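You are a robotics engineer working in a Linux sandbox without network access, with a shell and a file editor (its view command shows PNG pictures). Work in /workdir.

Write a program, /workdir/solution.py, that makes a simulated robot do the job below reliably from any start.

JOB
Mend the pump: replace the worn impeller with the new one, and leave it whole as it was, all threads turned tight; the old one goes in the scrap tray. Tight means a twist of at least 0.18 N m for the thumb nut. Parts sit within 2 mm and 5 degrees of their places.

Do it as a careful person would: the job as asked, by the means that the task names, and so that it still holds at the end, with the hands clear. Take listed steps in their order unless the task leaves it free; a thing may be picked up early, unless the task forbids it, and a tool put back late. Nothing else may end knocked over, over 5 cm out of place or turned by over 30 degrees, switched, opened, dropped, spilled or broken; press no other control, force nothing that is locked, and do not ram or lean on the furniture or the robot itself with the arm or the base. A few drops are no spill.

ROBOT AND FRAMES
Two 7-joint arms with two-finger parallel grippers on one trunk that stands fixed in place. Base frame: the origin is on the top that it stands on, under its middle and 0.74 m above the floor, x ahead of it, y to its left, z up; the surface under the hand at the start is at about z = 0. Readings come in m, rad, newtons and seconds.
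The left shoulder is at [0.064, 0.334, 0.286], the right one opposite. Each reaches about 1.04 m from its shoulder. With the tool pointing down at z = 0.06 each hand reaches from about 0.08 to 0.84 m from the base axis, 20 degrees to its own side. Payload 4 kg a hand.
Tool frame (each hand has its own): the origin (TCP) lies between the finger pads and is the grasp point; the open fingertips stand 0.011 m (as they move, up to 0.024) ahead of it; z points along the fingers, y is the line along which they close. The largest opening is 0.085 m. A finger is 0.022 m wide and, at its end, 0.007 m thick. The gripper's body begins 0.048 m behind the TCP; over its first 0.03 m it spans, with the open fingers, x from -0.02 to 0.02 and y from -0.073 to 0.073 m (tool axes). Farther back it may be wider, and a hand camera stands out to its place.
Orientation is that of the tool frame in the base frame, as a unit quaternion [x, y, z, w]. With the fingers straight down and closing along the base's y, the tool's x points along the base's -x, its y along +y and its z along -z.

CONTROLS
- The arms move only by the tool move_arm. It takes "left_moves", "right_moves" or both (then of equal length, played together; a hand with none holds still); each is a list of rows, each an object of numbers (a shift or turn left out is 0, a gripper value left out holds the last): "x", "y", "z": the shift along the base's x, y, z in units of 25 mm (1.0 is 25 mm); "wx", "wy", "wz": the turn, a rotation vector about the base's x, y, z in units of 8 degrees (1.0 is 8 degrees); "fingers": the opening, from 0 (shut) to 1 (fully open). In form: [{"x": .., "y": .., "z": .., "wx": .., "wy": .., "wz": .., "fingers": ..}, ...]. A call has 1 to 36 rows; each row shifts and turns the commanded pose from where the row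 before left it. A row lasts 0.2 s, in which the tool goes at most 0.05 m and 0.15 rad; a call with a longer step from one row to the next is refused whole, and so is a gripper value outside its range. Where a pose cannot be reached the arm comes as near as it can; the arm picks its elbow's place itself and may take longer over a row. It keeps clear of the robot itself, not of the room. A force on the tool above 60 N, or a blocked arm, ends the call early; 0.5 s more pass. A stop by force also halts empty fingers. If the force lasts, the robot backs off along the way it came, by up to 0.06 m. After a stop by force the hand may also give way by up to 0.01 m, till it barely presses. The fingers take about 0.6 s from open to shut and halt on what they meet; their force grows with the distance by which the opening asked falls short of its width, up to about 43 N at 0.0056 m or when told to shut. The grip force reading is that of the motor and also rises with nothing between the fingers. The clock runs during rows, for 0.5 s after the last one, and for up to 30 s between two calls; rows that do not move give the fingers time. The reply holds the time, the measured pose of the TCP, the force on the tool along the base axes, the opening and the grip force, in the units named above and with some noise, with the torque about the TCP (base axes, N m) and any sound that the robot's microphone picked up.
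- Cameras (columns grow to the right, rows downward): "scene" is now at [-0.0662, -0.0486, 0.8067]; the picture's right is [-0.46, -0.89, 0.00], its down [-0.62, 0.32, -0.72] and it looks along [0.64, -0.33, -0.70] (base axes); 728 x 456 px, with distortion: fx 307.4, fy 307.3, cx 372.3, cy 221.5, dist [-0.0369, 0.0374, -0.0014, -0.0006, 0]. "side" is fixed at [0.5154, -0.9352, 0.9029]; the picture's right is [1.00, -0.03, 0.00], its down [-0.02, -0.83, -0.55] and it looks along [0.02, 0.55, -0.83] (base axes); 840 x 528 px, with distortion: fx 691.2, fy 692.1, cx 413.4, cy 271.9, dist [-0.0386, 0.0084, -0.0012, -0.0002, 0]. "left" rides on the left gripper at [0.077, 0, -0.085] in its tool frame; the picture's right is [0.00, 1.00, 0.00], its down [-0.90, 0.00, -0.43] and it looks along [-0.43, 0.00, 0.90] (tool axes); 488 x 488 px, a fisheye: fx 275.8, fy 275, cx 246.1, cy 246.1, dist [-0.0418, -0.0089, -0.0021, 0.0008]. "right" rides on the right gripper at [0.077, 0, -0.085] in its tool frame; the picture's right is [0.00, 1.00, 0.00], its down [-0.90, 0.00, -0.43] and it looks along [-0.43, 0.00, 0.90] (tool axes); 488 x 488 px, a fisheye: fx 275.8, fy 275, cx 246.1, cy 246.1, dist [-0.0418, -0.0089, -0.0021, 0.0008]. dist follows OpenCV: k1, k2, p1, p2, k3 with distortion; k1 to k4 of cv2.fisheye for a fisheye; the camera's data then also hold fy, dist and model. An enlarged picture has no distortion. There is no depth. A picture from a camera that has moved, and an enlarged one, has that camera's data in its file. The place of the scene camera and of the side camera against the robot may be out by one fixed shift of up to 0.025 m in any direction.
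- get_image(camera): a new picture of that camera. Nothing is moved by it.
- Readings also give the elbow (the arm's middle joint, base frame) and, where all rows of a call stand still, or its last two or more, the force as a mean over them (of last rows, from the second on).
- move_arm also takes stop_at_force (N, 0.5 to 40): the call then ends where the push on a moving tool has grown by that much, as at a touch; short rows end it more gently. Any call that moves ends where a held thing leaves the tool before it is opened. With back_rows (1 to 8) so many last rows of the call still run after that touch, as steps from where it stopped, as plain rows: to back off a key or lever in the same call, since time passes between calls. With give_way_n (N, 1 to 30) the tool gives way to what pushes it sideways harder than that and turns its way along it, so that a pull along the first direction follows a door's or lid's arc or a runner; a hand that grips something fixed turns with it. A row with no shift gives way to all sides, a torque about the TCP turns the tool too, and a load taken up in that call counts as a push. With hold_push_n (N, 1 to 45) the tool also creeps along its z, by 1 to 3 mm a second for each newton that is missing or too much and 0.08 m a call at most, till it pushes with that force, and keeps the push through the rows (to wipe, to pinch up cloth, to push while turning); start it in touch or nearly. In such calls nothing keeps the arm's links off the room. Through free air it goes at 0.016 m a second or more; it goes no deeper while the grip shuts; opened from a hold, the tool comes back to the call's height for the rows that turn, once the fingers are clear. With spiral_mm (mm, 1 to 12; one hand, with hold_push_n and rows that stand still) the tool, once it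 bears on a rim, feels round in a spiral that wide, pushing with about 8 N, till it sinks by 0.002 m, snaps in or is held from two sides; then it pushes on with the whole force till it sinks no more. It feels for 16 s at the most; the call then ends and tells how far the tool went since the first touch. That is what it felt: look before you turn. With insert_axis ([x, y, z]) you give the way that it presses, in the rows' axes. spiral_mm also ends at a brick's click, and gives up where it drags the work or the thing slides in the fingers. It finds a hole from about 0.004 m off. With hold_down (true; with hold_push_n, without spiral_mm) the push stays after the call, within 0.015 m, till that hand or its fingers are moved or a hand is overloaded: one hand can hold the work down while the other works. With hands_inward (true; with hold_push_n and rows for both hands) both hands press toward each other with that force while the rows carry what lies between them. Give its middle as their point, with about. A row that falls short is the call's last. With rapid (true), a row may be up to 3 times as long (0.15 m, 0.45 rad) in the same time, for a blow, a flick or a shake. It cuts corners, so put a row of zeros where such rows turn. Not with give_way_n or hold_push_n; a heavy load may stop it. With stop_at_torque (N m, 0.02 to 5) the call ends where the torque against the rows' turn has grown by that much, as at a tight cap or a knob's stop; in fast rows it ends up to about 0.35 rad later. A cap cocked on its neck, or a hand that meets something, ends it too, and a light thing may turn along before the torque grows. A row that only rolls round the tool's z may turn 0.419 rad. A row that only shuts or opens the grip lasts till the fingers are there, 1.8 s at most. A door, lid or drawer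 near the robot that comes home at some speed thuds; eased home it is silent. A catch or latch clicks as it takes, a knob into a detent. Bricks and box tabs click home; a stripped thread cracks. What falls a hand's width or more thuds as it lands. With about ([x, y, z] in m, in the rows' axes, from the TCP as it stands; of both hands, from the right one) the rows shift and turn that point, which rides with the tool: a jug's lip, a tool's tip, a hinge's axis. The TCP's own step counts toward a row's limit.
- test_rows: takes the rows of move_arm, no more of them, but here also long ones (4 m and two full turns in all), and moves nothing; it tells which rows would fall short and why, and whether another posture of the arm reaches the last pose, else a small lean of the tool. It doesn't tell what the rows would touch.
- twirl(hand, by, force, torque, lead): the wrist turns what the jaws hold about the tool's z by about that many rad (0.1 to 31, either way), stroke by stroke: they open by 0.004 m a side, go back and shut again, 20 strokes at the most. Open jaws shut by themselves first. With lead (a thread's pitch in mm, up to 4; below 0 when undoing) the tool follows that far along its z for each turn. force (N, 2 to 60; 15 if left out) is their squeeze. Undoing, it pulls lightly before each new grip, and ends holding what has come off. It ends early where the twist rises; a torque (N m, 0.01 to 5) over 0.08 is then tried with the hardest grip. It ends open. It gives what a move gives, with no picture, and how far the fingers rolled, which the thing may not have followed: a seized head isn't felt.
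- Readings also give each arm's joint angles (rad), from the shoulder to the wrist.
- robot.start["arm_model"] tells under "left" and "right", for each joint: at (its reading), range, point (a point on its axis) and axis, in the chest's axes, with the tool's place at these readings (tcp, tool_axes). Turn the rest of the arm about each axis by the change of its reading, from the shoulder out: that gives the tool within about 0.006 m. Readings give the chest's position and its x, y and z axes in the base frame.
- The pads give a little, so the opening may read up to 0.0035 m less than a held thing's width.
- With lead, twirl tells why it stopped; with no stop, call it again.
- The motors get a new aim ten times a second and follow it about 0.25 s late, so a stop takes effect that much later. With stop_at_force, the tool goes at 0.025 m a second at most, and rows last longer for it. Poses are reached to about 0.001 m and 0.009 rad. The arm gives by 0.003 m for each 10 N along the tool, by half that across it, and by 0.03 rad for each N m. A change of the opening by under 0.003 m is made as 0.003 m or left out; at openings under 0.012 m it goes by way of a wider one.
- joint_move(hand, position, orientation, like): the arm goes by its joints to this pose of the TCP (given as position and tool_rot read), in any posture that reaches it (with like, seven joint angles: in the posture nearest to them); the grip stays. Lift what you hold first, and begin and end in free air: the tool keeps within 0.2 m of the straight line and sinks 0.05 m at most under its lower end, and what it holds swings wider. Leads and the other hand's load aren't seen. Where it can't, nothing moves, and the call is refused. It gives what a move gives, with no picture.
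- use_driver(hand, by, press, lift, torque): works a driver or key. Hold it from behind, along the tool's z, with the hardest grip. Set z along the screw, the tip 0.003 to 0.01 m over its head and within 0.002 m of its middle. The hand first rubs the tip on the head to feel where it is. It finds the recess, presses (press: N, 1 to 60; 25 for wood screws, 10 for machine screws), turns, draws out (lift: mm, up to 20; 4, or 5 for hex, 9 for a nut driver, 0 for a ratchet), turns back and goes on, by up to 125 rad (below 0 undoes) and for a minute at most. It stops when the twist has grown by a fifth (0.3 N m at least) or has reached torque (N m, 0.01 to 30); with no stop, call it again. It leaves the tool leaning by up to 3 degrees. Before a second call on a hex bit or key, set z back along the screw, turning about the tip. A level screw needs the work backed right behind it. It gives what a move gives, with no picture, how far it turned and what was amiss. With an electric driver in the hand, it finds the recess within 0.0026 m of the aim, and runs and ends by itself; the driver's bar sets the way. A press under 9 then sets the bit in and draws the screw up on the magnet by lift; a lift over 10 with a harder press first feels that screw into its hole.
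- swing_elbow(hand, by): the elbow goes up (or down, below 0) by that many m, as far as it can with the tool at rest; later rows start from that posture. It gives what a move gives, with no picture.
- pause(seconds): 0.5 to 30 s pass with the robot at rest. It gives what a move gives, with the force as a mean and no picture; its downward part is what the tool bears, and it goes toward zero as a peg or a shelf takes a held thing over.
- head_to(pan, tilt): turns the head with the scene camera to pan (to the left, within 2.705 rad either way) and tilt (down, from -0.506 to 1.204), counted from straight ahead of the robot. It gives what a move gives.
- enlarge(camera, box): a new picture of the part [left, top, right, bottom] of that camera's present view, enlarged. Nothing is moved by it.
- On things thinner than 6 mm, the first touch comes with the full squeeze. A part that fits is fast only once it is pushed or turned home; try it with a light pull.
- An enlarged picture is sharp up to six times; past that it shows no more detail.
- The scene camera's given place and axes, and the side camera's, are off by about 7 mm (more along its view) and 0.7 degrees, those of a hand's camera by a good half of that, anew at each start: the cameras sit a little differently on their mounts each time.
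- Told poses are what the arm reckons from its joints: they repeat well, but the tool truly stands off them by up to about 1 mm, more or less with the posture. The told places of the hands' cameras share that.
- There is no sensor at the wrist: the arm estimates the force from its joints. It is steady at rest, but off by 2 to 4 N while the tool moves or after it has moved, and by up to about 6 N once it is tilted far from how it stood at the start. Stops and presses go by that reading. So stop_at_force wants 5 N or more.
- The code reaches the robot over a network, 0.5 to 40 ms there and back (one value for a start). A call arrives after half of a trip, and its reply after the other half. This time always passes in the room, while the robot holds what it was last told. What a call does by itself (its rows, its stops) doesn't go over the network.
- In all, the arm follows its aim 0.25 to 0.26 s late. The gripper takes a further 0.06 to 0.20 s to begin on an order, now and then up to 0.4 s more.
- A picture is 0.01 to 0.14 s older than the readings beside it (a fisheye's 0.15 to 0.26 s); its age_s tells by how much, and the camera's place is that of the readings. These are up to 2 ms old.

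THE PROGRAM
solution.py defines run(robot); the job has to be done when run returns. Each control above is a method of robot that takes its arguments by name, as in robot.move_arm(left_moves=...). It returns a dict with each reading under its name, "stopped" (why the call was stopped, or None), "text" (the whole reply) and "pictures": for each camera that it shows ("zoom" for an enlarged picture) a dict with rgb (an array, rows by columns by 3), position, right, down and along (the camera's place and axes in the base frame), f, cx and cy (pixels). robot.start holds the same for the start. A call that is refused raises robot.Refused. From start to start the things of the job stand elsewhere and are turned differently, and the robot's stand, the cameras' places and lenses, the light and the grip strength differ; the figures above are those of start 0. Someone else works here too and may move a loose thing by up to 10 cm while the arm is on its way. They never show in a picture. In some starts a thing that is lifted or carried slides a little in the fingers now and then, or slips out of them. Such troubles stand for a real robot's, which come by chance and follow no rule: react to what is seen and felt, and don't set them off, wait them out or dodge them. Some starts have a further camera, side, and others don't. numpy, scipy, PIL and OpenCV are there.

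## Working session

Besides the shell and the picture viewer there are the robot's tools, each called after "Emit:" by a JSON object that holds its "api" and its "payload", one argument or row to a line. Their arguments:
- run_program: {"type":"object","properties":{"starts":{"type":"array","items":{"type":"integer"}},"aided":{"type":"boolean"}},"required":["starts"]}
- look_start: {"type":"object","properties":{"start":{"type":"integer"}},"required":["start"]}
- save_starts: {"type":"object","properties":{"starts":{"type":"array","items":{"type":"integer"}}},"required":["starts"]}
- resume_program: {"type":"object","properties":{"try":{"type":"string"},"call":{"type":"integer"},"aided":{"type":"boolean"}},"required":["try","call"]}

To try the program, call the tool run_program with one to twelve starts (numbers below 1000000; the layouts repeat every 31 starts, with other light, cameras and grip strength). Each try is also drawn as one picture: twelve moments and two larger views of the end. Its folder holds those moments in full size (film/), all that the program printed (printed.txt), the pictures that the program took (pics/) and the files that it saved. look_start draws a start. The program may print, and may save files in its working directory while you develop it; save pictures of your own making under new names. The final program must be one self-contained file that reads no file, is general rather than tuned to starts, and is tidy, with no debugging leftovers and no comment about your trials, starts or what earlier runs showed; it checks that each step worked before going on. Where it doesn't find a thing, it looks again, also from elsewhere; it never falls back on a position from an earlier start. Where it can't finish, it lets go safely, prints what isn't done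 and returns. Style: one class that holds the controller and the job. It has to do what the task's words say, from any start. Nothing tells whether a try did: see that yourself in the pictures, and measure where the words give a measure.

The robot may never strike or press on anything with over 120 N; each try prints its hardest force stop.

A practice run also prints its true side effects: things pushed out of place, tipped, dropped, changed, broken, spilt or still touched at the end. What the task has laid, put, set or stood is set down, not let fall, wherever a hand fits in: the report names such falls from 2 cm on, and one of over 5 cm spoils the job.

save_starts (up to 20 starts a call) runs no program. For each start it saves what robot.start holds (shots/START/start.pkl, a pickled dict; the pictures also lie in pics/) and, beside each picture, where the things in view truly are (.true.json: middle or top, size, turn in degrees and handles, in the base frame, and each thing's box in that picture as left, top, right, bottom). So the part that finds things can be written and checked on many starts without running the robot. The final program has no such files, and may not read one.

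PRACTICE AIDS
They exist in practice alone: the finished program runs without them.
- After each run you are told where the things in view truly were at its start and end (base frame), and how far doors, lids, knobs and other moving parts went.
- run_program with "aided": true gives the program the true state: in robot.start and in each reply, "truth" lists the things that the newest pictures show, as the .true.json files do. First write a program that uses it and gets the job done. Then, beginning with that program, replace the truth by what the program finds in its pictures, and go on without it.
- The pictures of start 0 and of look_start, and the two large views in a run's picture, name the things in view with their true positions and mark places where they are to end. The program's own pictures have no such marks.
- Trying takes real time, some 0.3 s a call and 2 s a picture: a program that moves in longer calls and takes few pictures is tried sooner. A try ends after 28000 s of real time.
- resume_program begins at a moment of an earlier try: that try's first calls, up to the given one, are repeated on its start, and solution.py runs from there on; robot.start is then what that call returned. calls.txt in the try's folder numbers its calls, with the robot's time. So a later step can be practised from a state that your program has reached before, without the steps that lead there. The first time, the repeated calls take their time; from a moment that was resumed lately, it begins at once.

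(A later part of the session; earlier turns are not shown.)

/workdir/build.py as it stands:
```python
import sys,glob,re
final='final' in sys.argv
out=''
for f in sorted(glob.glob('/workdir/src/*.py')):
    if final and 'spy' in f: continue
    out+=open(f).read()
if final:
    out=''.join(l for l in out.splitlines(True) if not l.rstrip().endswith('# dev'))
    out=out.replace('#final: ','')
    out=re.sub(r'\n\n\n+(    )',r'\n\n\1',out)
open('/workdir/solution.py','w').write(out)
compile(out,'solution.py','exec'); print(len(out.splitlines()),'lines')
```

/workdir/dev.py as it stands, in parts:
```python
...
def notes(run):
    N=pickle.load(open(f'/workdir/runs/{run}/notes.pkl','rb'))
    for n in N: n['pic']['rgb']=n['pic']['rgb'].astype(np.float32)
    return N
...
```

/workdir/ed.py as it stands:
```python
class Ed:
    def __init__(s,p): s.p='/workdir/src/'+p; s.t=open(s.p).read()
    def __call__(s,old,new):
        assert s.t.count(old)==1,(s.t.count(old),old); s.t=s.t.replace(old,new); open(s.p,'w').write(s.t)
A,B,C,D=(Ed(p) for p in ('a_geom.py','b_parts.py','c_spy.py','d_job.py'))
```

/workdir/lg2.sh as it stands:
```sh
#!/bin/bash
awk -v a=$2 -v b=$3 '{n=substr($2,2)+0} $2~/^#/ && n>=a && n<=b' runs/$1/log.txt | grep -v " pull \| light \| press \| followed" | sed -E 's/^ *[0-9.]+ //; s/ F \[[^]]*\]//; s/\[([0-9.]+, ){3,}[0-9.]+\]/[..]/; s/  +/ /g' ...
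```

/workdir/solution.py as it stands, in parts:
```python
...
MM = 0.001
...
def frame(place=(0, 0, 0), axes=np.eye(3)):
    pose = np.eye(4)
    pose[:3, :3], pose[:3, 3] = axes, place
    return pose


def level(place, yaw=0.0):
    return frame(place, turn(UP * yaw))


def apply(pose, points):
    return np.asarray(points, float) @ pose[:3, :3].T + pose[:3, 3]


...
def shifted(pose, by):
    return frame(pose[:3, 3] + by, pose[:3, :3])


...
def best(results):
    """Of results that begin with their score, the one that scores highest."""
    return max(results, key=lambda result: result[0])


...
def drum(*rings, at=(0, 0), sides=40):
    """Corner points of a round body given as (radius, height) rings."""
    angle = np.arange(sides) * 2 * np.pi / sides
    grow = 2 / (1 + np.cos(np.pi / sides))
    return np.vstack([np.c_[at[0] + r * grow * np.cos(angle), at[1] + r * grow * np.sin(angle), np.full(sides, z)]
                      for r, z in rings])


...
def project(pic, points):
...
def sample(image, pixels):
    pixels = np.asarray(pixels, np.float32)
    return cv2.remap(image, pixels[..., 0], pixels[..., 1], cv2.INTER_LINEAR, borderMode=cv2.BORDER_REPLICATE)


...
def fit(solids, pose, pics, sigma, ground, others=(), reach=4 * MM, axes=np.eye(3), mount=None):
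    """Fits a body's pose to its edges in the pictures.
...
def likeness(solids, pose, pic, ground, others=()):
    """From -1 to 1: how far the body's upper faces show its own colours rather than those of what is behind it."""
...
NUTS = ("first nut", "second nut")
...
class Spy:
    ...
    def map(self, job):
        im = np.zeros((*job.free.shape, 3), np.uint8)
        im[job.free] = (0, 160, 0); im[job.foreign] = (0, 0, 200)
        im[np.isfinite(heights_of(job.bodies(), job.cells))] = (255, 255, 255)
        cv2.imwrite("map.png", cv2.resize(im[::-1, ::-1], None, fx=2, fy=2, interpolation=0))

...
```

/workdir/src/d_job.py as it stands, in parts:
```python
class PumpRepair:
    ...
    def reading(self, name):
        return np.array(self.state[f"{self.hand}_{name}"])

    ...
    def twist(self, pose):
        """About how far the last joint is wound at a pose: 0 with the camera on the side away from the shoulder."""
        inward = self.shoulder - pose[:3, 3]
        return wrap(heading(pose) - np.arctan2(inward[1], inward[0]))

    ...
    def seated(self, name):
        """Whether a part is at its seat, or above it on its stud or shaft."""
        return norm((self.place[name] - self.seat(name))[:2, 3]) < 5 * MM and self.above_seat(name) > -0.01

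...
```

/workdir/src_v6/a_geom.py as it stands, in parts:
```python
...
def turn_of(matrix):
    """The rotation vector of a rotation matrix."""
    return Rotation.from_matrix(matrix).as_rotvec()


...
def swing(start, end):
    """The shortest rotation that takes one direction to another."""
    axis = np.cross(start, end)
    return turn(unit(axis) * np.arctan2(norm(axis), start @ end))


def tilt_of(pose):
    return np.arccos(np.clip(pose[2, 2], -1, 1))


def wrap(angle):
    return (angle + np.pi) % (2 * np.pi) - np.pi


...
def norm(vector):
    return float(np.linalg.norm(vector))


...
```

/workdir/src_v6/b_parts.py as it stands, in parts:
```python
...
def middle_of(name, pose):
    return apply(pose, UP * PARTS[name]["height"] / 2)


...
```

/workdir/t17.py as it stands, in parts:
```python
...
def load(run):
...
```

View /workdir/v/m.png

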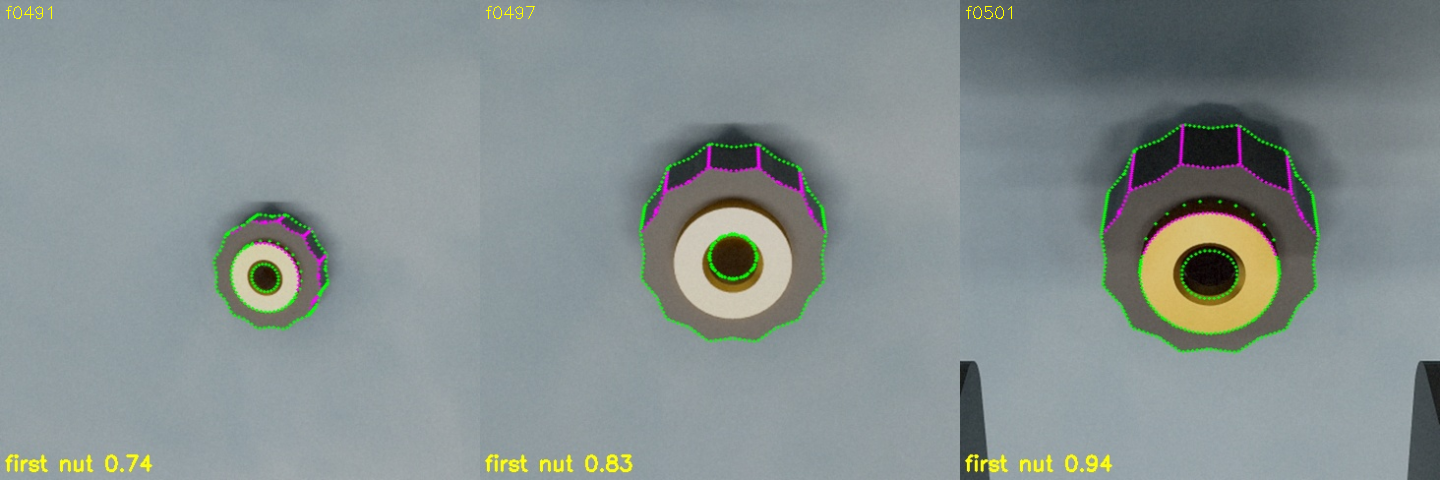

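```bash
cd /workdir && python3 - <<'E'
from ed import *
D('''        """The roll that leads from one pose to another, the way round that the last joint allows."""
        upright = swing(start[:3, 2], target[:3, 2]) @ start[:3, :3]
        by = -turn_of(upright.T @ target[:3, :3])[2]
        wound = self.winding * self.reading("joint angles")[6]
        allowed = wrap(wound + self.twist(target) - self.twist(start)) - wound
        return 0.0 if abs(by) < 0.6 else allowed + wrap(by - allowed)
''','''        """The large roll that leads from one pose to another, the way round that the last joint allows.

        Near the table a small roll is never made the long way round.
        """
        upright = swing(start[:3, 2], target[:3, 2]) @ start[:3, :3]
        short = -turn_of(upright.T @ target[:3, :3])[2]
        wound = self.winding * self.reading("joint angles")[6]
        wound += wrap(self.twist(start) - wound) / 2
        allowed = wrap(wound + self.twist(target) - self.twist(start)) - wound
        by = allowed + wrap(short - allowed)
        return 0.0 if abs(by if start[2, 3] > 0.17 else short) < 0.6 else by
''')
D('''            shift, seated = (self.place[name] - before)[:3, 3], self.seated(name)
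            if norm(shift) > 0.01:
                continue
''','''            shift, seated = middle_of(name, self.place[name]) - middle_of(name, before), self.seated(name)
            if norm(shift) > 0.01 or tilt_of(self.place[name]) < 0.2 <= tilt_of(before):
                continue
''')
E
python3 build.py; grep -n "STEP" runs/049_start2/log.txt runs/049_start22/log.txt; cat resume.txt; sed -n 228,236p runs/049_start22/calls.txt | cut -c1-150
```

```text
1786 lines
runs/049_start2/log.txt:9:=== STEP 0 call 30
runs/049_start2/log.txt:22:=== STEP 1 call 132
runs/049_start2/log.txt:38:=== STEP 2 call 250
runs/049_start2/log.txt:51:=== STEP 3 call 281
runs/049_start2/log.txt:73:=== STEP 4 call 335
runs/049_start2/log.txt:111:=== STEP 5 call 431
runs/049_start2/log.txt:120:=== STEP 6 call 461
runs/049_start22/log.txt:9:=== STEP 0 call 30
runs/049_start22/log.txt:22:=== STEP 1 call 132
runs/049_start22/log.txt:33:=== STEP 2 call 232
/tmp/s8009.pkl228 338.9 s move_arm
229 339.8 s move_arm
230 340.8 s pause
231 340.9 s enlarge
232 342.3 s pause
233 343.3 s move_arm
234 345.3 s swing_elbow
235 347.0 s move_arm
236 347.8 s swing_elbow
```

```bash
cd /workdir && echo /workdir/runs/049_start22/state2.pkl > resume.txt
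```

```text
(no output)
```

Emit:
{"api": "resume_program", "payload": {
  "try": "runs/049_start22",
  "call": 232,
  "aided": true
}}

```text
start 22: the program ran to its end; ended at 1214 s after 674 calls; force stops 0; side effects: none; picture: runs/050_start22/film.png
truly, at the start (base frame, m): pump gasket middle [0.523, -0.453, 0.074], turned -45.0 degrees; pump housing middle [0.534, -0.442, 0.107], turned -45.0 degrees; new impeller middle [0.356, -0.464, 0.013], turned -15.0 degrees; thumb nut middle [0.478, -0.427, 0.116], turned -45.0 degrees; thumb nut middle [0.549, -0.498, 0.116], turned -45.0 degrees; scrap tray top [0.702, -0.608, 0.004], turned -24.0 degrees
truly, at the end (base frame, m): pump gasket middle [0.523, -0.453, 0.074], turned -45.0 degrees; pump housing middle [0.534, -0.442, 0.107], turned -45.0 degrees; new impeller middle [0.523, -0.453, 0.093], turned -26.0 degrees; thumb nut middle [0.478, -0.427, 0.116], turned -154.0 degrees; thumb nut middle [0.549, -0.498, 0.116], turned 94.0 degrees; worn impeller middle [0.679, -0.608, 0.017], turned -107.0 degrees; scrap tray top [0.702, -0.608, 0.004], turned -24.0 degrees; scrap tray middle [0.702, -0.608, 0.013], turned -24.0 degrees; pump leaflet middle [0.768, -0.255, 0.133], turned -40.0 degrees
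#288 DROP worn impeller tray out; #340 DROP new impeller pump out; #358 LEANING new impeller; #455 LEANING first nut; #464 MISSED first nut; #472 FIND first nut; #497 DROP first nut pump in; #514 LEANING first nut; #651 LEANING second nut; #670 DROP second nut pump out; #674 FIND second nut; #696 LEANING second nut; #728 LEANING second nut
```

```bash
cd /workdir && grep -c "" solution.py && cat drops.json && sed -n 488,493p runs/049_start2/calls.txt | cut -c1-100 && sed -n 120,131p runs/049_start2/log.txt | cut -c1-170 && python3 - <<'E'
import pickle,numpy as np,sys
sys.path.insert(0,'/workdir')
import importlib.util
spec=importlib.util.spec_from_file_location('s','/workdir/solution.py'); S=importlib.util.module_from_spec(spec); spec.loader.exec_module(S)
i,c,d=pickle.load(open('runs/049_start2/state6.pkl','rb'))
d['place']['first nut']=d['place']['pump']@S.frame(np.array([-170.8,52.6,14.2])*1e-3,S.DOWN)
pickle.dump((i,491,d),open('/tmp/s49_2.pkl','wb')); print(i,c,d['held'])
E
echo /tmp/s49_2.pkl > resume.txt; echo '{"per_step":0,"rate":0.0,"parts":[]}' > drops.json
```

```text
1786
{"per_step":1,"rate":0.0,"awkward":1,"parts":["nut","impeller"]}
488 634.5 s pause
489 634.5 s get_image
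490 637.5 s pause
491 637.5 s enlarge
492 642.3 s move_arm
493 643.6 s move_arm
=== STEP 6 call 461
 599.9 #461 grasp first nut 9 8.79 | [523.3 523.4 178.6] yaw -45 F [ 0.7  0.5 -2.3] w 38.7 j7 -1.627 el [0.31 0.34 0.63] 
 606.9 #468 sight first nut [[-105.4  -46.6    0.5] tilt 0.1 yaw -76.3] 0.96 [0.96] | [481.5 414.6  70.4] yaw -135 F [ 1.7 -1.   0.3] w 38.7 j7 -1.037 el [0.28 0.47 0.62]
 611.2 #472 grip first nut | [481.4 414.9  25.6] yaw -135 F [1.5 0.3 0.1] w 26.0 j7 -1.08 el [0.31 0.47 0.59] 
 621.9 #481 DROP first nut pump out | [427.3 475.3  53.8] yaw -28 F [1.4 0.5 0.8] w 26.0 j7 -1.611 el [0.32 0.31 0.61] 
 625.4 #481    . | [427.9 475.   94.2] yaw -28 F [ 1.6 -0.6 -0.5] w 0.0 j7 -1.688 el [0.3  0.3  0.63] the held thing left the tool
 625.4 #481 SLIP first nut [[-101.2   33.8   69.1] tilt 0.3 yaw 30.2] | [427.9 475.   94.2] yaw -28 F [ 1.6 -0.6 -0.5] w 0.0 j7 -1.688 el [0.3  0.3  0.63] the held thing 
 628.5 #485 sight first nut [[-84.1  33.3   0. ] tilt 0.0 yaw 39.1] 0.01 [0.01, 0.02] | [428.1 474.5 124.1] yaw -28 F [ 1.6  0.4 -1.4] w 36.7 j7 -1.744 el [0.28 0.3  0.64
 628.5 #485 FIND first nut | [428.1 474.5 124.1] yaw -28 F [ 1.6  0.4 -1.4] w 36.7 j7 -1.744 el [0.28 0.3  0.64] 
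 634.5 #489 find first nut 0.82 [[-171.9   54.4   14. ] tilt 180.0 yaw 151.2] | [427.8 474.9 270.7] yaw -45 F [ 0.4 -0.2 -0.6] w 85.3 j7 -1.712 el [0.19 0.3  0.69] 
 637.5 #491 sight first nut [[-170.8   52.6   14.2] tilt 180.0 yaw -95.8] 0.74 [0.74, 0.69, 0.74, 0.38, 0.27, 0.32, 0.36, 0.37, 0.37] | [427.8 474.9 270.6] yaw -45 F [ 0.
 637.5 #491 grasp first nut 0 25.59 | [427.8 474.9 270.6] yaw -45 F [ 0.3 -0.4 -0.5] w 85.3 j7 -1.712 el [0.19 0.3  0.69] 
6 461 None
```

Emit:
{"api": "resume_program", "payload": {
  "try": "runs/049_start2",
  "call": 491,
  "aided": true
}}

```text
start 2: the program ran to its end; ended at 1217 s after 397 calls; force stops 0; side effects: none; picture: runs/051_start2/film.png
truly, at the start (base frame, m): pump gasket middle [0.524, 0.523, 0.074], turned 45.0 degrees; pump housing middle [0.512, 0.534, 0.107], turned 45.0 degrees; new impeller middle [0.412, 0.385, 0.013], turned -32.0 degrees; thumb nut middle [0.498, 0.478, 0.116], turned 45.0 degrees; thumb nut middle [0.568, 0.549, 0.116], turned 45.0 degrees; scrap tray top [0.652, 0.659, 0.004], turned 37.0 degrees; pump leaflet middle [0.288, 0.644, 0.133], turned 49.0 degrees; scrap tray middle [0.652, 0.659, 0.013], turned 37.0 degrees
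truly, at the end (base frame, m): pump gasket middle [0.524, 0.523, 0.074], turned 45.0 degrees; pump housing middle [0.512, 0.535, 0.107], turned 45.0 degrees; new impeller middle [0.524, 0.523, 0.093], turned -36.0 degrees; thumb nut middle [0.498, 0.478, 0.116], turned 44.0 degrees; thumb nut middle [0.568, 0.549, 0.116], turned -64.0 degrees; worn impeller middle [0.629, 0.652, 0.017], turned 82.0 degrees; scrap tray top [0.652, 0.659, 0.004], turned 37.0 degrees; scrap tray middle [0.652, 0.659, 0.013], turned 37.0 degrees; pump leaflet middle [0.288, 0.644, 0.133], turned 49.0 degrees
#504 LEANING first nut; #539 LEANING first nut; #553 SLID first nut; #556 SLIP first nut; #560 FIND first nut; #691 LEANING second nut; #723 LEANING second nut
```

```bash
cd /workdir && ./lg2.sh 051_start2 491 580 190; echo; ./lg2.sh 051_start2 675 740 190
```

```text
#492 grasp first nut 0 25.59 | [427.5 475. 270.6] yaw -45 w 85.3 j7 -1.712 el [0.19 0.3 0.69] 
#498 sight first nut [[-170.6 53.3 -1.4] tilt 0.1 yaw -45.3] 0.8 [..] | [365.6 439.5 140. ] yaw -45 w 85.3 j7 -1.599 el [0.21 0.3 0.68] 
#498 grasp first nut 0 43.16 | [365.6 439.5 140. ] yaw -45 w 85.3 j7 -1.599 el [0.21 0.3 0.68] 
#502 sight first nut [[-170.7 52.6 14.2] tilt 179.9 yaw 163.4] 0.93 [..] | [365.4 439.9 68. ] yaw -45 w 39.5 j7 -1.393 el [0.27 0.32 0.65] 
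#503 test [-36.05, 54.0] every row is in reach | [365.4 439.9 68. ] yaw -45 w 39.5 j7 -1.393 el [0.27 0.32 0.65] 
#504 LEANING first nut 0.03 54.0 12.0 1944 | [365.4 439.9 68. ] yaw -45 w 39.5 j7 -1.393 el [0.27 0.32 0.65] 
#510 grip first nut | [375.8 432. 23.6] yaw -36 w 25.5 j7 -2.311 el [0.41 0.14 0.42] 
#512 test [104.89, -36.0] left hand would fall short: row 10, 11 (row 10: joint 6, 7 at its end (1 is at the shoulder); short by 0.002 m and 1.204 rad; another posture of the a | [375.8 432.
#514 test [-75.11, -36.0] every row is in reach | [375.8 432. 43.9] yaw -36 w 25.5 j7 -2.3 el [0.4 0.14 0.44] 
#521 held first nut [-0.25, -0.0, 15.85] -> [-0.05, -0.53, 14.77] [-46.63, -0.02] 0.97 | [426.9 314.3 115.5] yaw -75 w 25.3 j7 -0.497 el [0.28 0.38 0.64] 
#523 under 101 0 | [426.9 314.3 115.6] yaw -75 w 25.3 j7 -0.497 el [0.28 0.38 0.64] 
#525 touch [0.37, 0.49, 1.23] | [428.2 314.3 26.1] yaw -75 w 25.3 j7 -0.211 el [0.35 0.41 0.58] stopped in row 13 (left hand): the force on the tool changed by as much as 
#529 sight first nut [[-227.5 -103.1 13.3] tilt 90.2 yaw -114.1] 0.93 [..] | [421.2 339.1 62.6] yaw -75 w 36.0 j7 -0.307 el [0.32 0.41 0.61] 
#529 grasp first nut 0 75.99 | [421.2 339.1 62.6] yaw -75 w 36.0 j7 -0.307 el [0.32 0.41 0.61] 
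#535 sight first nut [[-219.4 -89.3 13.3] tilt 90.2 yaw 52.5] 0.97 [..] | [433.5 294.3 146.4] yaw -45 w 85.3 j7 -1.939 el [0.21 0.2 0.66] 
#536 test [104.16, -9.0] left hand would fall short: row 10, 11, 12, 13 (row 10: joint 6, 7 at its end (1 is at the shoulder); short by 0.001 m and 0.995 rad; another posture | [433.5 294.3 
#538 test [-75.84, 27.0] every row is in reach | [433.5 294.3 146.4] yaw -45 w 85.3 j7 -1.939 el [0.21 0.2 0.66] 
#539 LEANING first nut 0.03 27.0 12.0 1944 | [433.5 294.3 146.4] yaw -45 w 85.3 j7 -1.939 el [0.21 0.2 0.66] 
#545 grip first nut | [435.4 287.1 27.4] yaw -76 w 25.5 j7 -1.941 el [0.28 0.08 0.54] 
#547 test [-75.11, -36.0] every row is in reach | [435.2 287.3 47.3] yaw -76 w 25.5 j7 -1.941 el [0.27 0.08 0.55] 
#553 SLID first nut | [430.2 305.4 115.6] yaw -75 w 25.5 j7 -0.431 el [0.3 0.34 0.63] 
#553 held first nut [9.4, 0.0, 20.65] -> [9.74, -0.64, 20.69] [-51.03, -0.04] 0.97 | [430.2 305.4 115.6] yaw -75 w 25.5 j7 -0.431 el [0.3 0.34 0.63] 
#555 under 101 0 | [430.1 305.4 115.5] yaw -75 w 25.5 j7 -0.431 el [0.3 0.34 0.63] 
#556 . | [430.5 305.5 46. ] yaw -75 w 0.0 j7 -0.215 el [0.36 0.36 0.58] stopped in row 4 (left hand): the held thing left the tool; the commanded p
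#556 SLIP first nut [[-221.6 -91.6 23.5] tilt 26.9 yaw 53.9] | [430.5 305.5 46. ] yaw -75 w 0.0 j7 -0.215 el [0.36 0.36 0.58] stopped in row 4 (left hand): the held thing left the tool; the 
#560 sight first nut [[-222.7 -95.7 0. ] tilt 0.0 yaw 74.3] 0.0 [0.0, 0.0] | [430. 305.4 76. ] yaw -75 w 36.7 j7 -0.309 el [0.33 0.35 0.61] 
#560 FIND first nut | [430. 305.4 76. ] yaw -75 w 36.7 j7 -0.309 el [0.33 0.35 0.61] 
#566 find first nut 0.83 [[-239. 21.6 14. ] tilt 180.0 yaw 151.2] | [431.4 301. 270.6] yaw -45 w 85.3 j7 -1.969 el [0.15 0.19 0.67] 
#568 sight first nut [[-238.8 20.6 0.2] tilt 0.0 yaw -42.8] 0.94 [..] | [431.4 301. 270.6] yaw -45 w 85.3 j7 -1.969 el [0.15 0.19 0.67] 
#568 grasp first nut 0 59.19 | [431.4 301. 270.6] yaw -45 w 85.3 j7 -1.969 el [0.15 0.19 0.67] 
#574 sight first nut [[-238.5 21.1 0.3] tilt 0.0 yaw -42.8] 0.99 [0.99] | [339.6 369.2 70.3] yaw -45 w 40.0 j7 -1.304 el [0.25 0.23 0.65] 
#578 grip first nut | [339.4 369.6 25.6] yaw -45 w 26.0 j7 -1.08 el [0.3 0.25 0.62] 

#675 ELBOW | [498.5 478.3 191.3] yaw 135 w 36.5 j7 1.075 el [0.24 0.41 0.66] 
#678 ELBOW | [497.2 665.2 191.6] yaw -45 w 36.5 j7 -1.595 el [0.28 0.47 0.62] 
#682 sight second nut [[ 81.1 121. -1.6] tilt 0.0 yaw -27.4] 0.8 [..] | [496.7 666. 140.2] yaw -45 w 85.3 j7 -1.58 el [0.3 0.47 0.6 ] 
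#682 grasp second nut 6 19.99 | [496.7 666. 140.2] yaw -45 w 85.3 j7 -1.58 el [0.3 0.47 0.6 ] 
#689 sight second nut [[ 81.2 120.7 14.4] tilt 179.9 yaw 97.6] 0.89 [..] | [496.2 665.6 68.1] yaw -90 w 39.5 j7 -1.169 el [0.26 0.57 0.56] 
#690 test [164.99, -36.0] every row is in reach | [496.2 665.6 68.1] yaw -90 w 39.5 j7 -1.169 el [0.26 0.57 0.56] 
#691 LEANING second nut 0.03 -36.0 12.0 1944 | [496.2 665.6 68.1] yaw -90 w 39.5 j7 -1.169 el [0.26 0.57 0.56] 
#698 grip second nut | [506.6 662.7 26.6] yaw 165 w 25.3 j7 0.407 el [0.39 0.58 0.38] 
#700 test [-75.11, 54.0] every row is in reach | [505.4 662.9 47.2] yaw 165 w 25.3 j7 0.414 el [0.38 0.57 0.4 ] 
#707 held second nut [-1.85, 0.0, 16.45] -> [-1.56, -0.87, 15.8] [33.69, -0.16] 0.94 | [401.3 436.9 113.9] yaw -75 w 25.3 j7 -2.04 el [0.28 0.05 0.51] 
#709 under 53 0 | [401.3 436.9 113.9] yaw -75 w 25.3 j7 -2.04 el [0.28 0.05 0.51] 
#711 touch [1.03, 0.77, -0.55] | [402.1 437.2 23. ] yaw -75 w 25.3 j7 -2.101 el [0.32 0.03 0.43] stopped in row 13 (left hand): the force on the tool changed by as much as 
#715 sight second nut [[-139.3 35. 13. ] tilt 90.1 yaw -143.8] 0.95 [..] | [410.9 401.6 49. ] yaw -75 w 36.0 j7 -2.105 el [0.3 0.02 0.45] 
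#715 grasp second nut 5 24.0 | [410.9 401.6 49. ] yaw -75 w 36.0 j7 -2.105 el [0.3 0.02 0.45] 
#721 sight second nut [[-138.7 35.3 13.3] tilt 89.9 yaw -144.0] 0.94 [..] | [397.8 455.7 146.2] yaw -45 w 85.3 j7 -1.489 el [0.24 0.28 0.66] 
#722 test [-74.87, -18.0] every row is in reach | [397.8 455.7 146.2] yaw -45 w 85.3 j7 -1.489 el [0.24 0.28 0.66] 
#723 LEANING second nut 0.03 -18.0 12.0 1944 | [397.8 455.7 146.2] yaw -45 w 85.3 j7 -1.489 el [0.24 0.28 0.66] 
#729 grip second nut | [395.4 465.7 30.8] yaw -75 w 25.3 j7 -0.333 el [0.33 0.41 0.6 ] 
#731 test [-75.11, 54.0] every row is in reach | [394.6 465.3 50.8] yaw -75 w 25.3 j7 -0.377 el [0.32 0.4 0.61] 
#737 held second nut [-10.53, -0.0, 21.86] -> [-10.56, -0.99, 22.08] [54.39, 0.06] 0.95 | [397.6 441.9 114. ] yaw -75 w 25.3 j7 -2.059 el [0.28 0.05 0.51] 
#739 under 32 0 | [397.5 441.9 113.9] yaw -75 w 25.3 j7 -2.059 el [0.28 0.05 0.51] 
```

```bash
cd /workdir && sed -n 260,400p src/a_geom.py
```

```text
    for part in solids:
        if not part["marks"]:
            continue
        a, b = part["points"][part["ends"].T]
        facing = (part["sides"] * (local_eye - a)[:, None]).sum(2) > 0
        crease = (part["sides"][:, 0] * part["sides"][:, 1]).sum(1) < 0.8
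        shown = np.flatnonzero((facing[:, 0] != facing[:, 1]) | (facing.all(1) & crease))
        counts = np.ceil(np.linalg.norm(b - a, axis=1)[shown] / (5 * size)).astype(int)
        edge = np.repeat(shown, counts)
        share = (np.arange(len(edge)) - np.repeat(np.cumsum(counts) - counts, counts) + 0.5) / np.repeat(counts, counts)
        points.append(a[edge] + share[:, None] * (b - a)[edge])
        ways.append(unit(b - a)[edge])
    points, ways = apply(pose, np.vstack(points)), np.vstack(ways) @ pose[:3, :3].T
    pixels = project(pic, points)
    along = project(pic, points + ways * size) - pixels
    keep = inside(pic, pixels, 4) & (np.linalg.norm(along, axis=1) > 0.15)
    bodies = [(solids, pose), *others, *pic["own"]]
    depth = cast(eye, unit(points - eye), bodies)[0]
    keep &= depth > np.linalg.norm(points - eye, axis=1) - 0.25 * MM
    points, pixels, across = points[keep], pixels[keep], unit(along[keep]) @ [[0, 1], [-1, 0]]
    if not len(points):
        return points, pixels, across, np.zeros((0, 3))
    near, far = (cast(eye, rays_of(pic, pixels + side * across), bodies) for side in (-1.2, 1.2))
    for hit in (near, far):
        hit[1][hit[3] < 0] = ground
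    step = np.log(far[1] + 15) - np.log(near[1] + 15)
    jump = np.abs(np.minimum(near[0], 9) - np.minimum(far[0], 9)) > 4 * MM + 6 * size
    keep = (np.linalg.norm(step, axis=1) > 0.1) | ((near[2] * far[2]).sum(1) < 0.8) | jump
    return points[keep], pixels[keep], across[keep], step[keep]


def edge_offsets(pic, pixels, across, step, reach):
    """How far along its normal each outline point has to go to the best edge within `reach` px, and its weight."""
    span = np.arange(-int(reach) - 2, int(reach) + 3)
    line = pixels[:, None] + span[None, :, None] * across[:, None]
    along = across @ [[0, 1], [-1, 0]]
    profile = sum(sample(pic["rgb"], line + side * along[:, None]) for side in (-2, -1, 0, 1, 2)) / 5
    slope = profile[:, 2:] - profile[:, :-2]
    strength = np.linalg.norm(slope, axis=2)
    contrast = strength / np.sqrt(profile[:, 1:-1].mean(2) + 12)
    expected = np.linalg.norm(step, axis=1) > 0.25
    agree = (unit(slope) * unit(step)[:, None]).sum(2)
    merit = np.sqrt(contrast) * np.where(expected[:, None], np.clip(0.75 + agree, 0.3, 1), 1)
    merit *= np.exp(-0.7 * (span[1:-1] / reach) ** 2)
    peak = (strength[:, 1:-1] >= strength[:, :-2]) & (strength[:, 1:-1] > strength[:, 2:])
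    edge = np.where(peak, merit[:, 1:-1], 0).argmax(1) + 1
    rows = np.arange(len(edge))
    low, mid, high = (strength[rows, edge + i] for i in (-1, 0, 1))
    offset = span[1:-1][edge] + np.clip(0.5 * (low - high) / (low - 2 * mid + high - 1e-6), -0.5, 0.5)
    weight = np.clip((contrast[rows, edge] - 0.5) / 2.5, 0, 1) * peak.any(1) * np.where(expected, 1, 0.5)
    return offset, weight


def fit(solids, pose, pics, sigma, ground, others=(), reach=4 * MM, axes=np.eye(3), mount=None):
    """Fits a body's pose to its edges in the pictures.

    sigma: how far the pose may be off, along and about `axes`. With `mount`, the camera's mount is
    fitted as well, in place. Returns the share of the outline that lies on an edge, and the pose.
    """
    prior, moved = pose, np.zeros(12)
    spread = np.r_[sigma, [4 * MM] * 3, [0.008] * 3] if mount is not None else np.r_[sigma, [1e-9] * 6]
    share = 0.0
    for shrink in (1, 1, 0.6, 0.4, 0.25, 0.15, 0.1, 0):
        rows, gaps, weights, widths, sure = [], [], [], [], []
        for pic in pics:
            points, pixels, across, step = outline(pic, solids, pose, others, ground)
            if len(points) < 8:
                continue
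            size = pixel_size(pic, points.mean(0))
            width = max(3.0, reach * shrink / size)
            offset, weight = edge_offsets(pic, pixels, across, step, width)
            pull = np.stack([((project(pic, points + d) - pixels) * across).sum(1) for d in np.eye(3) * 1e-5], 1) / 1e-5
            seen, local_pull = apply(inverse(pic["pose"]), points), pull @ pic["pose"][:3, :3]
            rows.append(np.c_[pull @ axes, np.cross(points - pose[:3, 3], pull) @ axes,
                              -local_pull, -np.cross(seen, local_pull)])
            gaps.append(offset)
            weights.append(weight)
            widths.append(np.full(len(offset), width))
            sure.append((np.abs(offset) < max(1.2, 0.45 * MM / size)) & (weight > 0.04))
        if not rows:
            return 0.0, prior
        rows, gaps, weights, widths, sure = (np.concatenate(x) for x in (rows, gaps, weights, widths, sure))
        share = sure.sum() / max(len(sure), 25)
        change = np.zeros(12)
        for soft in (1.0, 0.6, 0.4, 0.3, 0.25):
            trust = weights / (1 + ((gaps - rows @ change) / (soft * widths)) ** 2) ** 2 / (0.5 * widths) ** 2
            scaled = rows * spread
            change = spread * np.linalg.solve(scaled.T @ (scaled * trust[:, None]) + np.eye(12),
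                                              scaled.T @ (gaps * trust) - moved / spread)
        moved += change
        pose = frame(pose[:3, 3] + axes @ change[:3], turn(axes @ change[3:6]) @ pose[:3, :3])
        if mount is not None:
            mount[:] = mount @ frame(change[6:9], turn(change[9:]))
            for pic in pics:
                pic["pose"] = pic["told"] @ mount
    return share, pose


# ---------------------------------------------------------------- searching a picture for a model

def tones(rgb):
    """Brightness and two hue values, on a scale on which a change of the light is a small shift."""
    values = (np.log(rgb + 15) @ [[0.2, 1, -0.5], [0.2, 0, 1], [0.2, -1, -0.5]]).astype(np.float32)
    return cv2.GaussianBlur(values, (0, 0), 0.7) if values.ndim == 3 else values


def favour(seen, own, behind):
    """From -1 to 1: how far colours that are seen match one of `own` rather than `behind`, in shade or glare."""
    seen = tones(seen)
    errors = [np.min([(((seen - tones(np.hypot(colour, glare)) + [0.1, 0, 0]) / [0.25, 0.08, 0.08]) ** 2).sum(1)
                      + glare / 30 for glare in (0, 40, 70, 100, 130)], 0) for colour in (behind, *own)]
    return np.clip((np.minimum(errors[0], 25) - np.min(errors[1:], 0)) / 2, -1, 1)


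def likeness(solids, pose, pic, ground, others=()):
    """From -1 to 1: how far the body's upper faces show its own colours rather than those of what is behind it."""
    eye, box = pic["pose"][:3, 3], project(pic, apply(pose, corners(solids)))
    pixels = np.dstack(np.meshgrid(*np.linspace(box.min(0), box.max(0), 50).T)).reshape(-1, 2)
    pixels = pixels[inside(pic, pixels)]
    if len(pixels) < 100:
        return 0.0
    rays = rays_of(pic, pixels)
    front, back = cast(eye, rays, [(solids, pose)]), cast(eye, rays, [*others, *pic["own"]])
    back[1][back[3] < 0] = ground
    votes = favour(sample(pic["rgb"], pixels[None])[0], [front[1]], back[1])
    votes *= (front[0] < back[0]) & (front[2][:, 2] > 0.4)
    return votes.sum() / max(np.abs(votes).sum(), 50)


def evidence(solids, pic, ground, others):
    """The picture with, for each pixel from 0 to 1, how far it shows the body rather than the known things."""
    height, width = pic["rgb"].shape[:2]
    small = cv2.resize(pic["rgb"], (width // 2, height // 2), interpolation=cv2.INTER_AREA)
    pixels = np.indices(small.shape[1::-1]).T.reshape(-1, 2) * 2 + 0.5
    _, behind, _, owner = cast(pic["pose"][:3, 3], rays_of(pic, pixels), others)
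    behind[owner < 0] = ground
    votes = favour(small.reshape(-1, 3), {part["colour"] for part in solids}, behind).astype(np.float32)
    return dict(pic, rgb=cv2.resize(np.maximum(votes, 0).reshape(small.shape[:2]), (width, height)))


def grid(middle, cell, count):
```

```bash
cd /workdir && sed -n 400,490p src/a_geom.py; sed -n '/    def sight(self/,/return found/p' src/d_job.py
```

```text
def grid(middle, cell, count):
    """A level square of (2 * count + 1)^2 points; the first index runs along x."""
    x, y = np.mgrid[-count:count + 1, -count:count + 1] * cell
    return middle + np.dstack([x, y, 0 * x])


def colours_at(pic, points, others):
    """The picture's colours at a grid of points, and where these are in view and not hidden by known bodies."""
    eye, flat = pic["pose"][:3, 3], points.reshape(-1, 3)
    pixels = project(pic, flat)
    shown = inside(pic, pixels) & (cast(eye, unit(flat - eye), [*others, *pic["own"]])[3] < 0)
    return sample(pic["rgb"], pixels.reshape(*points.shape[:2], 2)), shown.reshape(points.shape[:2])


def heights_of(bodies, points):
    """The height of the bodies' upper surface at a grid of points; nan beside them."""
    eye = points.mean((0, 1)) + 50 * UP
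    rays = unit(points.reshape(-1, 3) - eye)
    depth = cast(eye, rays, bodies)[0]
    return np.where(np.isfinite(depth), eye[2] + rays[:, 2] * depth, np.nan).reshape(points.shape[:2])


def gaps_to(taken):
    """For each cell of a map, its distance from the nearest taken cell."""
    return cv2.distanceTransform((~taken).astype(np.uint8), cv2.DIST_L2, 5) * CELL


def light_on(pic, solids, pose):
    """How much brighter than its model a body shows in a picture, for red, green and blue."""
    eye, points = pic["pose"][:3, 3], grid(pose[:3, 3], 0.004, 40)
    seen, shown = colours_at(pic, points, [])
    _, colour, normal, _ = cast(eye, unit(points[shown] - eye), [(solids, pose)])
    lit = (normal[:, 2] > 0.7) & (colour.mean(1) > 100)
    return np.median(seen[shown][lit] / colour[lit], 0)


def by_colour(patch, shown, colour, mask):
    """How well a rendering's colours match a patch of a picture, in any light, for each shift between them."""
    patch, model, mask = tones(np.where(shown[..., None], patch, 120)), tones(colour), mask.astype(np.float32)
    brighter = cv2.matchTemplate(patch[..., 0].copy(), mask, cv2.TM_CCORR) - (model[..., 0] * mask).sum()
    error = cv2.matchTemplate(patch, model, cv2.TM_SQDIFF, mask=mask) - 0.9 * brighter ** 2 / mask.sum()
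    return 1 - error / (model[mask > 0].var(0).sum() * mask.sum())


def by_shape(patch, shown, _, mask):
    """How far a rendering's silhouette overlaps a patch of evidence, for each shift between them."""
    patch, mask = np.where(shown, patch, 0.3).astype(np.float32), mask.astype(np.float32)
    about = cv2.dilate(mask, cv2.getStructuringElement(cv2.MORPH_ELLIPSE, (13, 13))) - mask
    within, beside = (cv2.matchTemplate(patch, shape, cv2.TM_CCORR) for shape in (mask, about))
    return within / (mask.sum() + beside)


def search(solids, rests, pic, middle, radius, compare, least=-np.inf):
    """Slides renderings of a body in its resting poses over a picture; returns (score, pose), best first.

    A spot where a pose scores under `least` is given up.
    """
    eye, points = pic["pose"][:3, 3], np.vstack([apply(rest, corners(solids)) for rest in rests])
    extent = np.linalg.norm(points[:, :2], axis=1).max()
    cell, stride = extent / 13, max(0.05, 0.4 * extent)
    half, slide, found = 20, int(stride / cell) + 1, []
    for spot in grid(np.r_[middle[:2], 0], 2 * stride, int(radius / stride / 2 + 0.5)).reshape(-1, 3):
        centre = spot + UP * (points[:, 2].min() + points[:, 2].max()) / 2
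        if norm((spot - middle)[:2]) > radius + stride:
            continue
        patch, shown = colours_at(pic, grid(centre, cell, half + slide), [])
        if shown[half:-half, half:-half].mean() < 0.05:
            continue
        rays = unit(grid(centre, cell, half).reshape(-1, 3) - eye)
        for rest in rests:
            _, colour, normal, owner = cast(eye, rays, [(solids, shifted(rest, spot))])
            mask = (owner == 0).reshape(2 * half + 1, -1)
            colour = np.where(mask[..., None], (colour * (0.75 + 0.25 * normal[:, 2:])).reshape(*mask.shape, 3), 120)
            score = compare(patch, shown, colour, mask)
            top = np.unravel_index(score.argmax(), score.shape)
            if score[top] < least:
                break
            found.append((float(score[top]), shifted(rest, spot + np.r_[np.array(top) - slide, 0] * cell)))
    return sorted(found, key=lambda hit: -hit[0])


def apart(hits, gap):
    """The best hit of each place."""
    kept = []
    for score, pose in hits:
        if all(norm((pose - other)[:2, 3]) > gap for _, other in kept):
            kept.append((score, pose))
    return kept
    def sight(self, name, pose):
        """Measures a thing that should lie near this pose; tells whether it is there."""
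        pic = self.look_at(name, pose)
        foot = np.r_[middle_of(name, pose)[:2], lowest(PARTS[name]["solids"], pose)]
        fits = [self.match_lying(name, pose, pic)]
        if fits[0][0] < self.SURE or tilt_of(pose) > 0.2:
            fits += [self.match_lying(name, guess, pic) for _, hit in self.hits(name, pic, foot, 0, ON_THE_FLAT)[:8]
                     for guess in self.landings(name, hit, pic)]
        merit, pose = best(fits)
        if merit < self.SURE and name != "tray":
            guesses = [self.landings(name, hit, pic)[-1] for _, hit in self.hits(name, pic, foot, 0, ["propped"])[:10]]
            propped = best(self.match_lying(name, guess, pic, True) for guess in (pose, *guesses))
            propped = best([propped, self.match_lying(name, propped[1] @ PARTS[name]["turned_over"], pic, True)])
            merit, pose = propped if propped[0] > merit + 0.08 else (merit, pose)
            fits.append(propped)  # dev
        self.robot.note(name, pic, PARTS[name]["solids"], (pose, merit), self.ground, self.bodies(name))  # dev
        self.log("sight", name, self.show(pose), merit, np.array([f[0] for f in fits]))  # dev
        found = merit > self.FOUND + 0.15 * (tilt_of(pose) > 0.2)
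        if found:
            self.place[name] = pose
        return found
```

```bash
cd /workdir && cat > t24.py <<'E'
import pickle,glob,numpy as np,importlib.util,sys
spec=importlib.util.spec_from_file_location('s','/workdir/solution.py'); S=importlib.util.module_from_spec(spec); spec.loader.exec_module(S)
from multiprocessing import Pool
def one(f):
    out=[]
    try: notes=pickle.load(open(f,'rb'))
    except Exception as e: return out
    for n in notes:
        if 'nut' not in n['name'] or n['best'][1]<0.45: continue
        pose=n['best'][0]; t=S.tilt_of(pose); pic=dict(n['pic'],rgb=n['pic']['rgb'].astype(np.float32))
        if 0.2<t<2.9: continue
        z=14 if t<.2 else 3
        a,b=(np.median(S.sample(pic['rgb'],S.project(pic,S.apply(pose,S.MM*S.drum((r,z))))[None])[0].sum(1)) for r in (6,10.5))
        out.append((f.split('/')[1],n['n'],t>1,round(float(a/b),2),round(float(a),0),round(float(b),0),round(n['best'][1],2)))
    return out
fs=sorted(glob.glob('runs/03*/notes.pkl')+glob.glob('runs/04*/notes.pkl')+glob.glob('runs/05*/notes.pkl')+glob.glob('runs/02[789]*/notes.pkl'))
print(len(fs))
with Pool(4) as p: R=sum(p.map(one,fs),[])
up=sorted([r for r in R if not r[2]],key=lambda r:-r[3]); dn=sorted([r for r in R if r[2]],key=lambda r:r[3])
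print(len(up),len(dn)); print(*up[:50],sep='\n'); print(np.percentile([r[3] for r in up],[1,50,90,99])); print(*dn[:12],sep='\n')
E
nproc; timeout 550 python3 t24.py
```

```text
2
96
1235 114
('033_start22', 124, np.False_, 2.87, 59.0, 21.0, np.float64(0.9))
('031_start13', 124, np.False_, 2.85, 53.0, 19.0, np.float64(0.93))
('045_start8009', 233, np.False_, 2.64, 53.0, 20.0, np.float64(0.86))
('032_start13', 124, np.False_, 2.62, 57.0, 22.0, np.float64(0.92))
('032_start12', 124, np.False_, 2.57, 66.0, 26.0, np.float64(0.97))
('034_start12', 132, np.False_, 2.51, 53.0, 21.0, np.float64(0.96))
('031_start1', 124, np.False_, 2.44, 54.0, 22.0, np.float64(0.76))
('032_start15', 132, np.False_, 2.44, 49.0, 20.0, np.float64(0.88))
('031_start16', 124, np.False_, 2.38, 43.0, 18.0, np.float64(0.81))
('033_start13', 124, np.False_, 2.35, 48.0, 20.0, np.float64(0.94))
('031_start10', 227, np.False_, 2.31, 48.0, 21.0, np.float64(0.83))
('034_start21', 124, np.False_, 2.31, 43.0, 19.0, np.float64(0.96))
('031_start12', 124, np.False_, 2.29, 67.0, 29.0, np.float64(0.95))
('031_start15', 124, np.False_, 2.26, 52.0, 23.0, np.float64(0.87))
('051_start2', 498, np.False_, 2.24, 541.0, 241.0, np.float64(0.8))
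('034_start11', 241, np.False_, 2.23, 45.0, 20.0, np.float64(0.87))
('033_start12', 124, np.False_, 2.22, 66.0, 30.0, np.float64(0.96))
('032_start16', 124, np.False_, 2.18, 34.0, 16.0, np.float64(0.8))
('049_start2', 578, np.False_, 2.18, 541.0, 248.0, np.float64(0.82))
('049_start2', 643, np.False_, 2.18, 543.0, 249.0, np.float64(0.81))
('049_start2', 700, np.False_, 2.18, 559.0, 256.0, np.float64(0.83))
('049_start2', 765, np.False_, 2.18, 563.0, 259.0, np.float64(0.82))
('049_start2', 497, np.False_, 2.17, 540.0, 249.0, np.float64(0.83))
('049_start2', 521, np.False_, 2.17, 555.0, 256.0, np.float64(0.83))
('049_start2', 537, np.False_, 2.17, 566.0, 261.0, np.float64(0.83))
('049_start2', 602, np.False_, 2.17, 542.0, 250.0, np.float64(0.83))
('049_start2', 740, np.False_, 2.17, 530.0, 244.0, np.float64(0.83))
('049_start2', 813, np.False_, 2.17, 505.0, 233.0, np.float64(0.81))
('049_start2', 513, np.False_, 2.16, 552.0, 256.0, np.float64(0.82))
('049_start2', 553, np.False_, 2.16, 524.0, 242.0, np.float64(0.84))
('049_start2', 586, np.False_, 2.16, 570.0, 265.0, np.float64(0.82))
('049_start2', 594, np.False_, 2.16, 551.0, 255.0, np.float64(0.83))
('049_start2', 610, np.False_, 2.16, 558.0, 259.0, np.float64(0.82))
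('049_start2', 618, np.False_, 2.16, 557.0, 258.0, np.float64(0.83))
('049_start2', 635, np.False_, 2.16, 551.0, 255.0, np.float64(0.83))
('049_start2', 716, np.False_, 2.16, 546.0, 253.0, np.float64(0.84))
('049_start2', 732, np.False_, 2.16, 575.0, 266.0, np.float64(0.82))
('049_start2', 748, np.False_, 2.16, 556.0, 257.0, np.float64(0.83))
('049_start2', 757, np.False_, 2.16, 563.0, 261.0, np.float64(0.82))
('049_start2', 773, np.False_, 2.16, 567.0, 263.0, np.float64(0.82))
('049_start2', 781, np.False_, 2.16, 532.0, 246.0, np.float64(0.83))
('049_start2', 627, np.False_, 2.15, 564.0, 262.0, np.float64(0.82))
('049_start2', 692, np.False_, 2.15, 566.0, 263.0, np.float64(0.83))
('049_start2', 724, np.False_, 2.15, 566.0, 263.0, np.float64(0.82))
('049_start2', 651, np.False_, 2.14, 575.0, 269.0, np.float64(0.82))
('049_start2', 683, np.False_, 2.14, 540.0, 252.0, np.float64(0.81))
('049_start2', 708, np.False_, 2.14, 576.0, 270.0, np.float64(0.82))
('049_start2', 789, np.False_, 2.14, 575.0, 268.0, np.float64(0.83))
('051_start2', 682, np.False_, 2.14, 583.0, 273.0, np.float64(0.8))
('049_start2', 659, np.False_, 2.12, 579.0, 273.0, np.float64(0.83))
[0.75   1.03   1.28   2.2798]
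('049_start7', 132, np.True_, 1.01, 318.0, 314.0, np.float64(0.5))
('047_start19', 321, np.True_, 1.1, 128.0, 116.0, np.float64(0.84))
('050_start22', 684, np.True_, 1.81, 315.0, 174.0, np.float64(0.87))
('047_start22', 848, np.True_, 1.9, 258.0, 136.0, np.float64(0.93))
('049_start5', 711, np.True_, 1.91, 283.0, 148.0, np.float64(0.94))
('031_start10', 425, np.True_, 1.99, 282.0, 142.0, np.float64(0.89))
('049_start7', 483, np.True_, 1.99, 281.0, 141.0, np.float64(0.92))
('047_start1', 653, np.True_, 2.0, 245.0, 122.0, np.float64(0.9))
('049_start5', 527, np.True_, 2.01, 271.0, 135.0, np.float64(0.89))
('049_start7', 511, np.True_, 2.01, 293.0, 145.0, np.float64(0.94))
('050_start22', 692, np.True_, 2.03, 249.0, 123.0, np.float64(0.92))
('047_start1', 660, np.True_, 2.04, 245.0, 120.0, np.float64(0.93))
```

```bash
cd /workdir && sed -i 's/^up=sorted.*$/import pickle; pickle.dump(R,open("\/tmp\/R.pkl","wb")); sys.exit()/' t24.py && timeout 550 python3 t24.py && python3 - <<'E'
import pickle,numpy as np
R=pickle.load(open('/tmp/R.pkl','rb'))
m=lambda r:(r[4]+60)/(r[5]+60)
up=sorted([r for r in R if not r[2] and not (r[0] in('049_start2',) and r[1]>490)],key=lambda r:-m(r)); dn=sorted([r for r in R if r[2]],key=m)
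for r in up[:16]: print(r[0],r[1],round(m(r),2),r[4:6],float(r[6]))
print()
for r in dn[:8]: print(r[0],r[1],round(m(r),2),r[4:6],float(r[6]))
E
```

```text
96
051_start2 498 2.0 (541.0, 241.0) 0.8
051_start2 682 1.93 (583.0, 273.0) 0.8
033_start22 124 1.47 (59.0, 21.0) 0.9
032_start12 124 1.47 (66.0, 26.0) 0.97
031_start13 124 1.43 (53.0, 19.0) 0.93
031_start12 124 1.43 (67.0, 29.0) 0.95
032_start13 124 1.43 (57.0, 22.0) 0.92
045_start8009 233 1.41 (53.0, 20.0) 0.86
033_start12 124 1.4 (66.0, 30.0) 0.96
033_start23 124 1.4 (87.0, 45.0) 0.91
034_start12 132 1.4 (53.0, 21.0) 0.96
031_start1 124 1.39 (54.0, 22.0) 0.76
032_start15 132 1.36 (49.0, 20.0) 0.88
033_start13 124 1.35 (48.0, 20.0) 0.94
031_start15 124 1.35 (52.0, 23.0) 0.87
034_start17 132 1.34 (59.0, 29.0) 0.92

049_start7 132 1.01 (318.0, 314.0) 0.5
047_start19 321 1.07 (128.0, 116.0) 0.84
050_start22 684 1.6 (315.0, 174.0) 0.87
047_start22 848 1.62 (258.0, 136.0) 0.93
049_start5 711 1.65 (283.0, 148.0) 0.94
047_start1 653 1.68 (245.0, 122.0) 0.9
050_start22 692 1.69 (249.0, 123.0) 0.92
031_start10 425 1.69 (282.0, 142.0) 0.89
```

```bash
cd /workdir && cat > t25.py <<'E'
import pickle,glob,numpy as np,importlib.util,sys
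spec=importlib.util.spec_from_file_location('s','/workdir/solution.py'); S=importlib.util.module_from_spec(spec); spec.loader.exec_module(S)
for run,k in (('051_start2',498),('051_start2',682),('049_start2',497)):
    n=[n for n in pickle.load(open(f'runs/{run}/notes.pkl','rb')) if n['n']==k][0]
    pic=dict(n['pic'],rgb=n['pic']['rgb'].astype(np.float32)); pose=n['best'][0]; sol=n['solids']
    print(S.sample(pic['rgb'],S.project(pic,S.apply(pose,S.MM*S.drum((6,14))))[None])[0].mean(0), n['ground'])
    for tag,p in (('up',pose),('flipped',S.shifted(pose@S.frame(S.UP*0.017,S.DOWN),-S.UP*0.0016))):
        sh,p=S.best(S.fit(sol,p@S.level((0,0,0),s),[pic],[.008,.008,.0005,.1,.1,.15],n['ground'],n['others'],reach=.007) for s in np.radians([0,10,20]))
        print(run,k,tag,round(sh,2),round(S.likeness(sol,p,pic,n['ground'],n['others']),2))
E
python3 t25.py
```

```text
[192.1807  184.90695 163.06433] [116.3381606  129.7643051  134.16095175]
051_start2 498 up 0.97 0.68
051_start2 498 flipped 0.97 0.23
[203.3223  195.04797 183.60019] [116.3381606  129.7643051  134.16095175]
051_start2 682 up 0.97 0.66
051_start2 682 flipped 0.97 0.21
[191.31003 183.44257 165.03244] [116.3381606  129.7643051  134.16095175]
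049_start2 497 up 1.0 0.68
049_start2 497 flipped 0.99 0.22
```

```bash
cd /workdir && python3 - <<'E'
from ed import *
B('''def righting(axis):''','''def boss_on_top(name, pose, pic):
    """Whether a nut that lies flat shows a bright ring on top: the brass boss of its underside, however it glints."""
    if name not in NUTS or abs(pose[2, 2]) < 0.98:
        return False
    rings = (middle_of(name, pose) + MM * drum((radius, 7)) for radius in (6, 10.5))
    inner, outer = (np.median(sample(pic["rgb"], project(pic, ring)[None]).mean(2)) + 40 for ring in rings)
    return inner > 1.5 * outer


def righting(axis):''')
D('''        return 0.0 if sunk else share * (1 + likeness(solids, pose, pic, self.ground, others)) / 2, pose
''','''        alike = -pose[2, 2] if boss_on_top(name, pose, pic) else likeness(solids, pose, pic, self.ground, others)
        return 0.0 if sunk else share * (1 + alike) / 2, pose
''')
E
python3 build.py && cat > t26.py <<'E'
import pickle,glob,numpy as np,importlib.util,sys,collections
spec=importlib.util.spec_from_file_location('s','/workdir/solution.py'); S=importlib.util.module_from_spec(spec); spec.loader.exec_module(S)
C=collections.Counter()
for f in sorted(glob.glob('runs/0[345]*/notes.pkl')+glob.glob('runs/02[789]*/notes.pkl')):
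    for n in pickle.load(open(f,'rb')):
        if 'nut' not in n['name'] or n['best'][1]<0.45 or abs(n['best'][0][2,2])<.98: continue
        b=S.boss_on_top(n['name'],n['best'][0],dict(n['pic'],rgb=n['pic']['rgb'].astype(np.float32)))
        up=n['best'][0][2,2]>0
        C[(bool(up),bool(b),f.split('/')[1] if up and b else '')]+=1
print(C)
E
timeout 550 python3 t26.py
```

```text
1796 lines
Counter({(True, False, ''): 1193, (False, True, ''): 110, (True, True, '049_start2'): 40, (False, False, ''): 3, (True, True, '051_start2'): 2})
```

```bash
cd /workdir && echo '{"per_step":0,"rate":0.0,"parts":[]}' > drops.json && python3 build.py
```

```text
1796 lines
```

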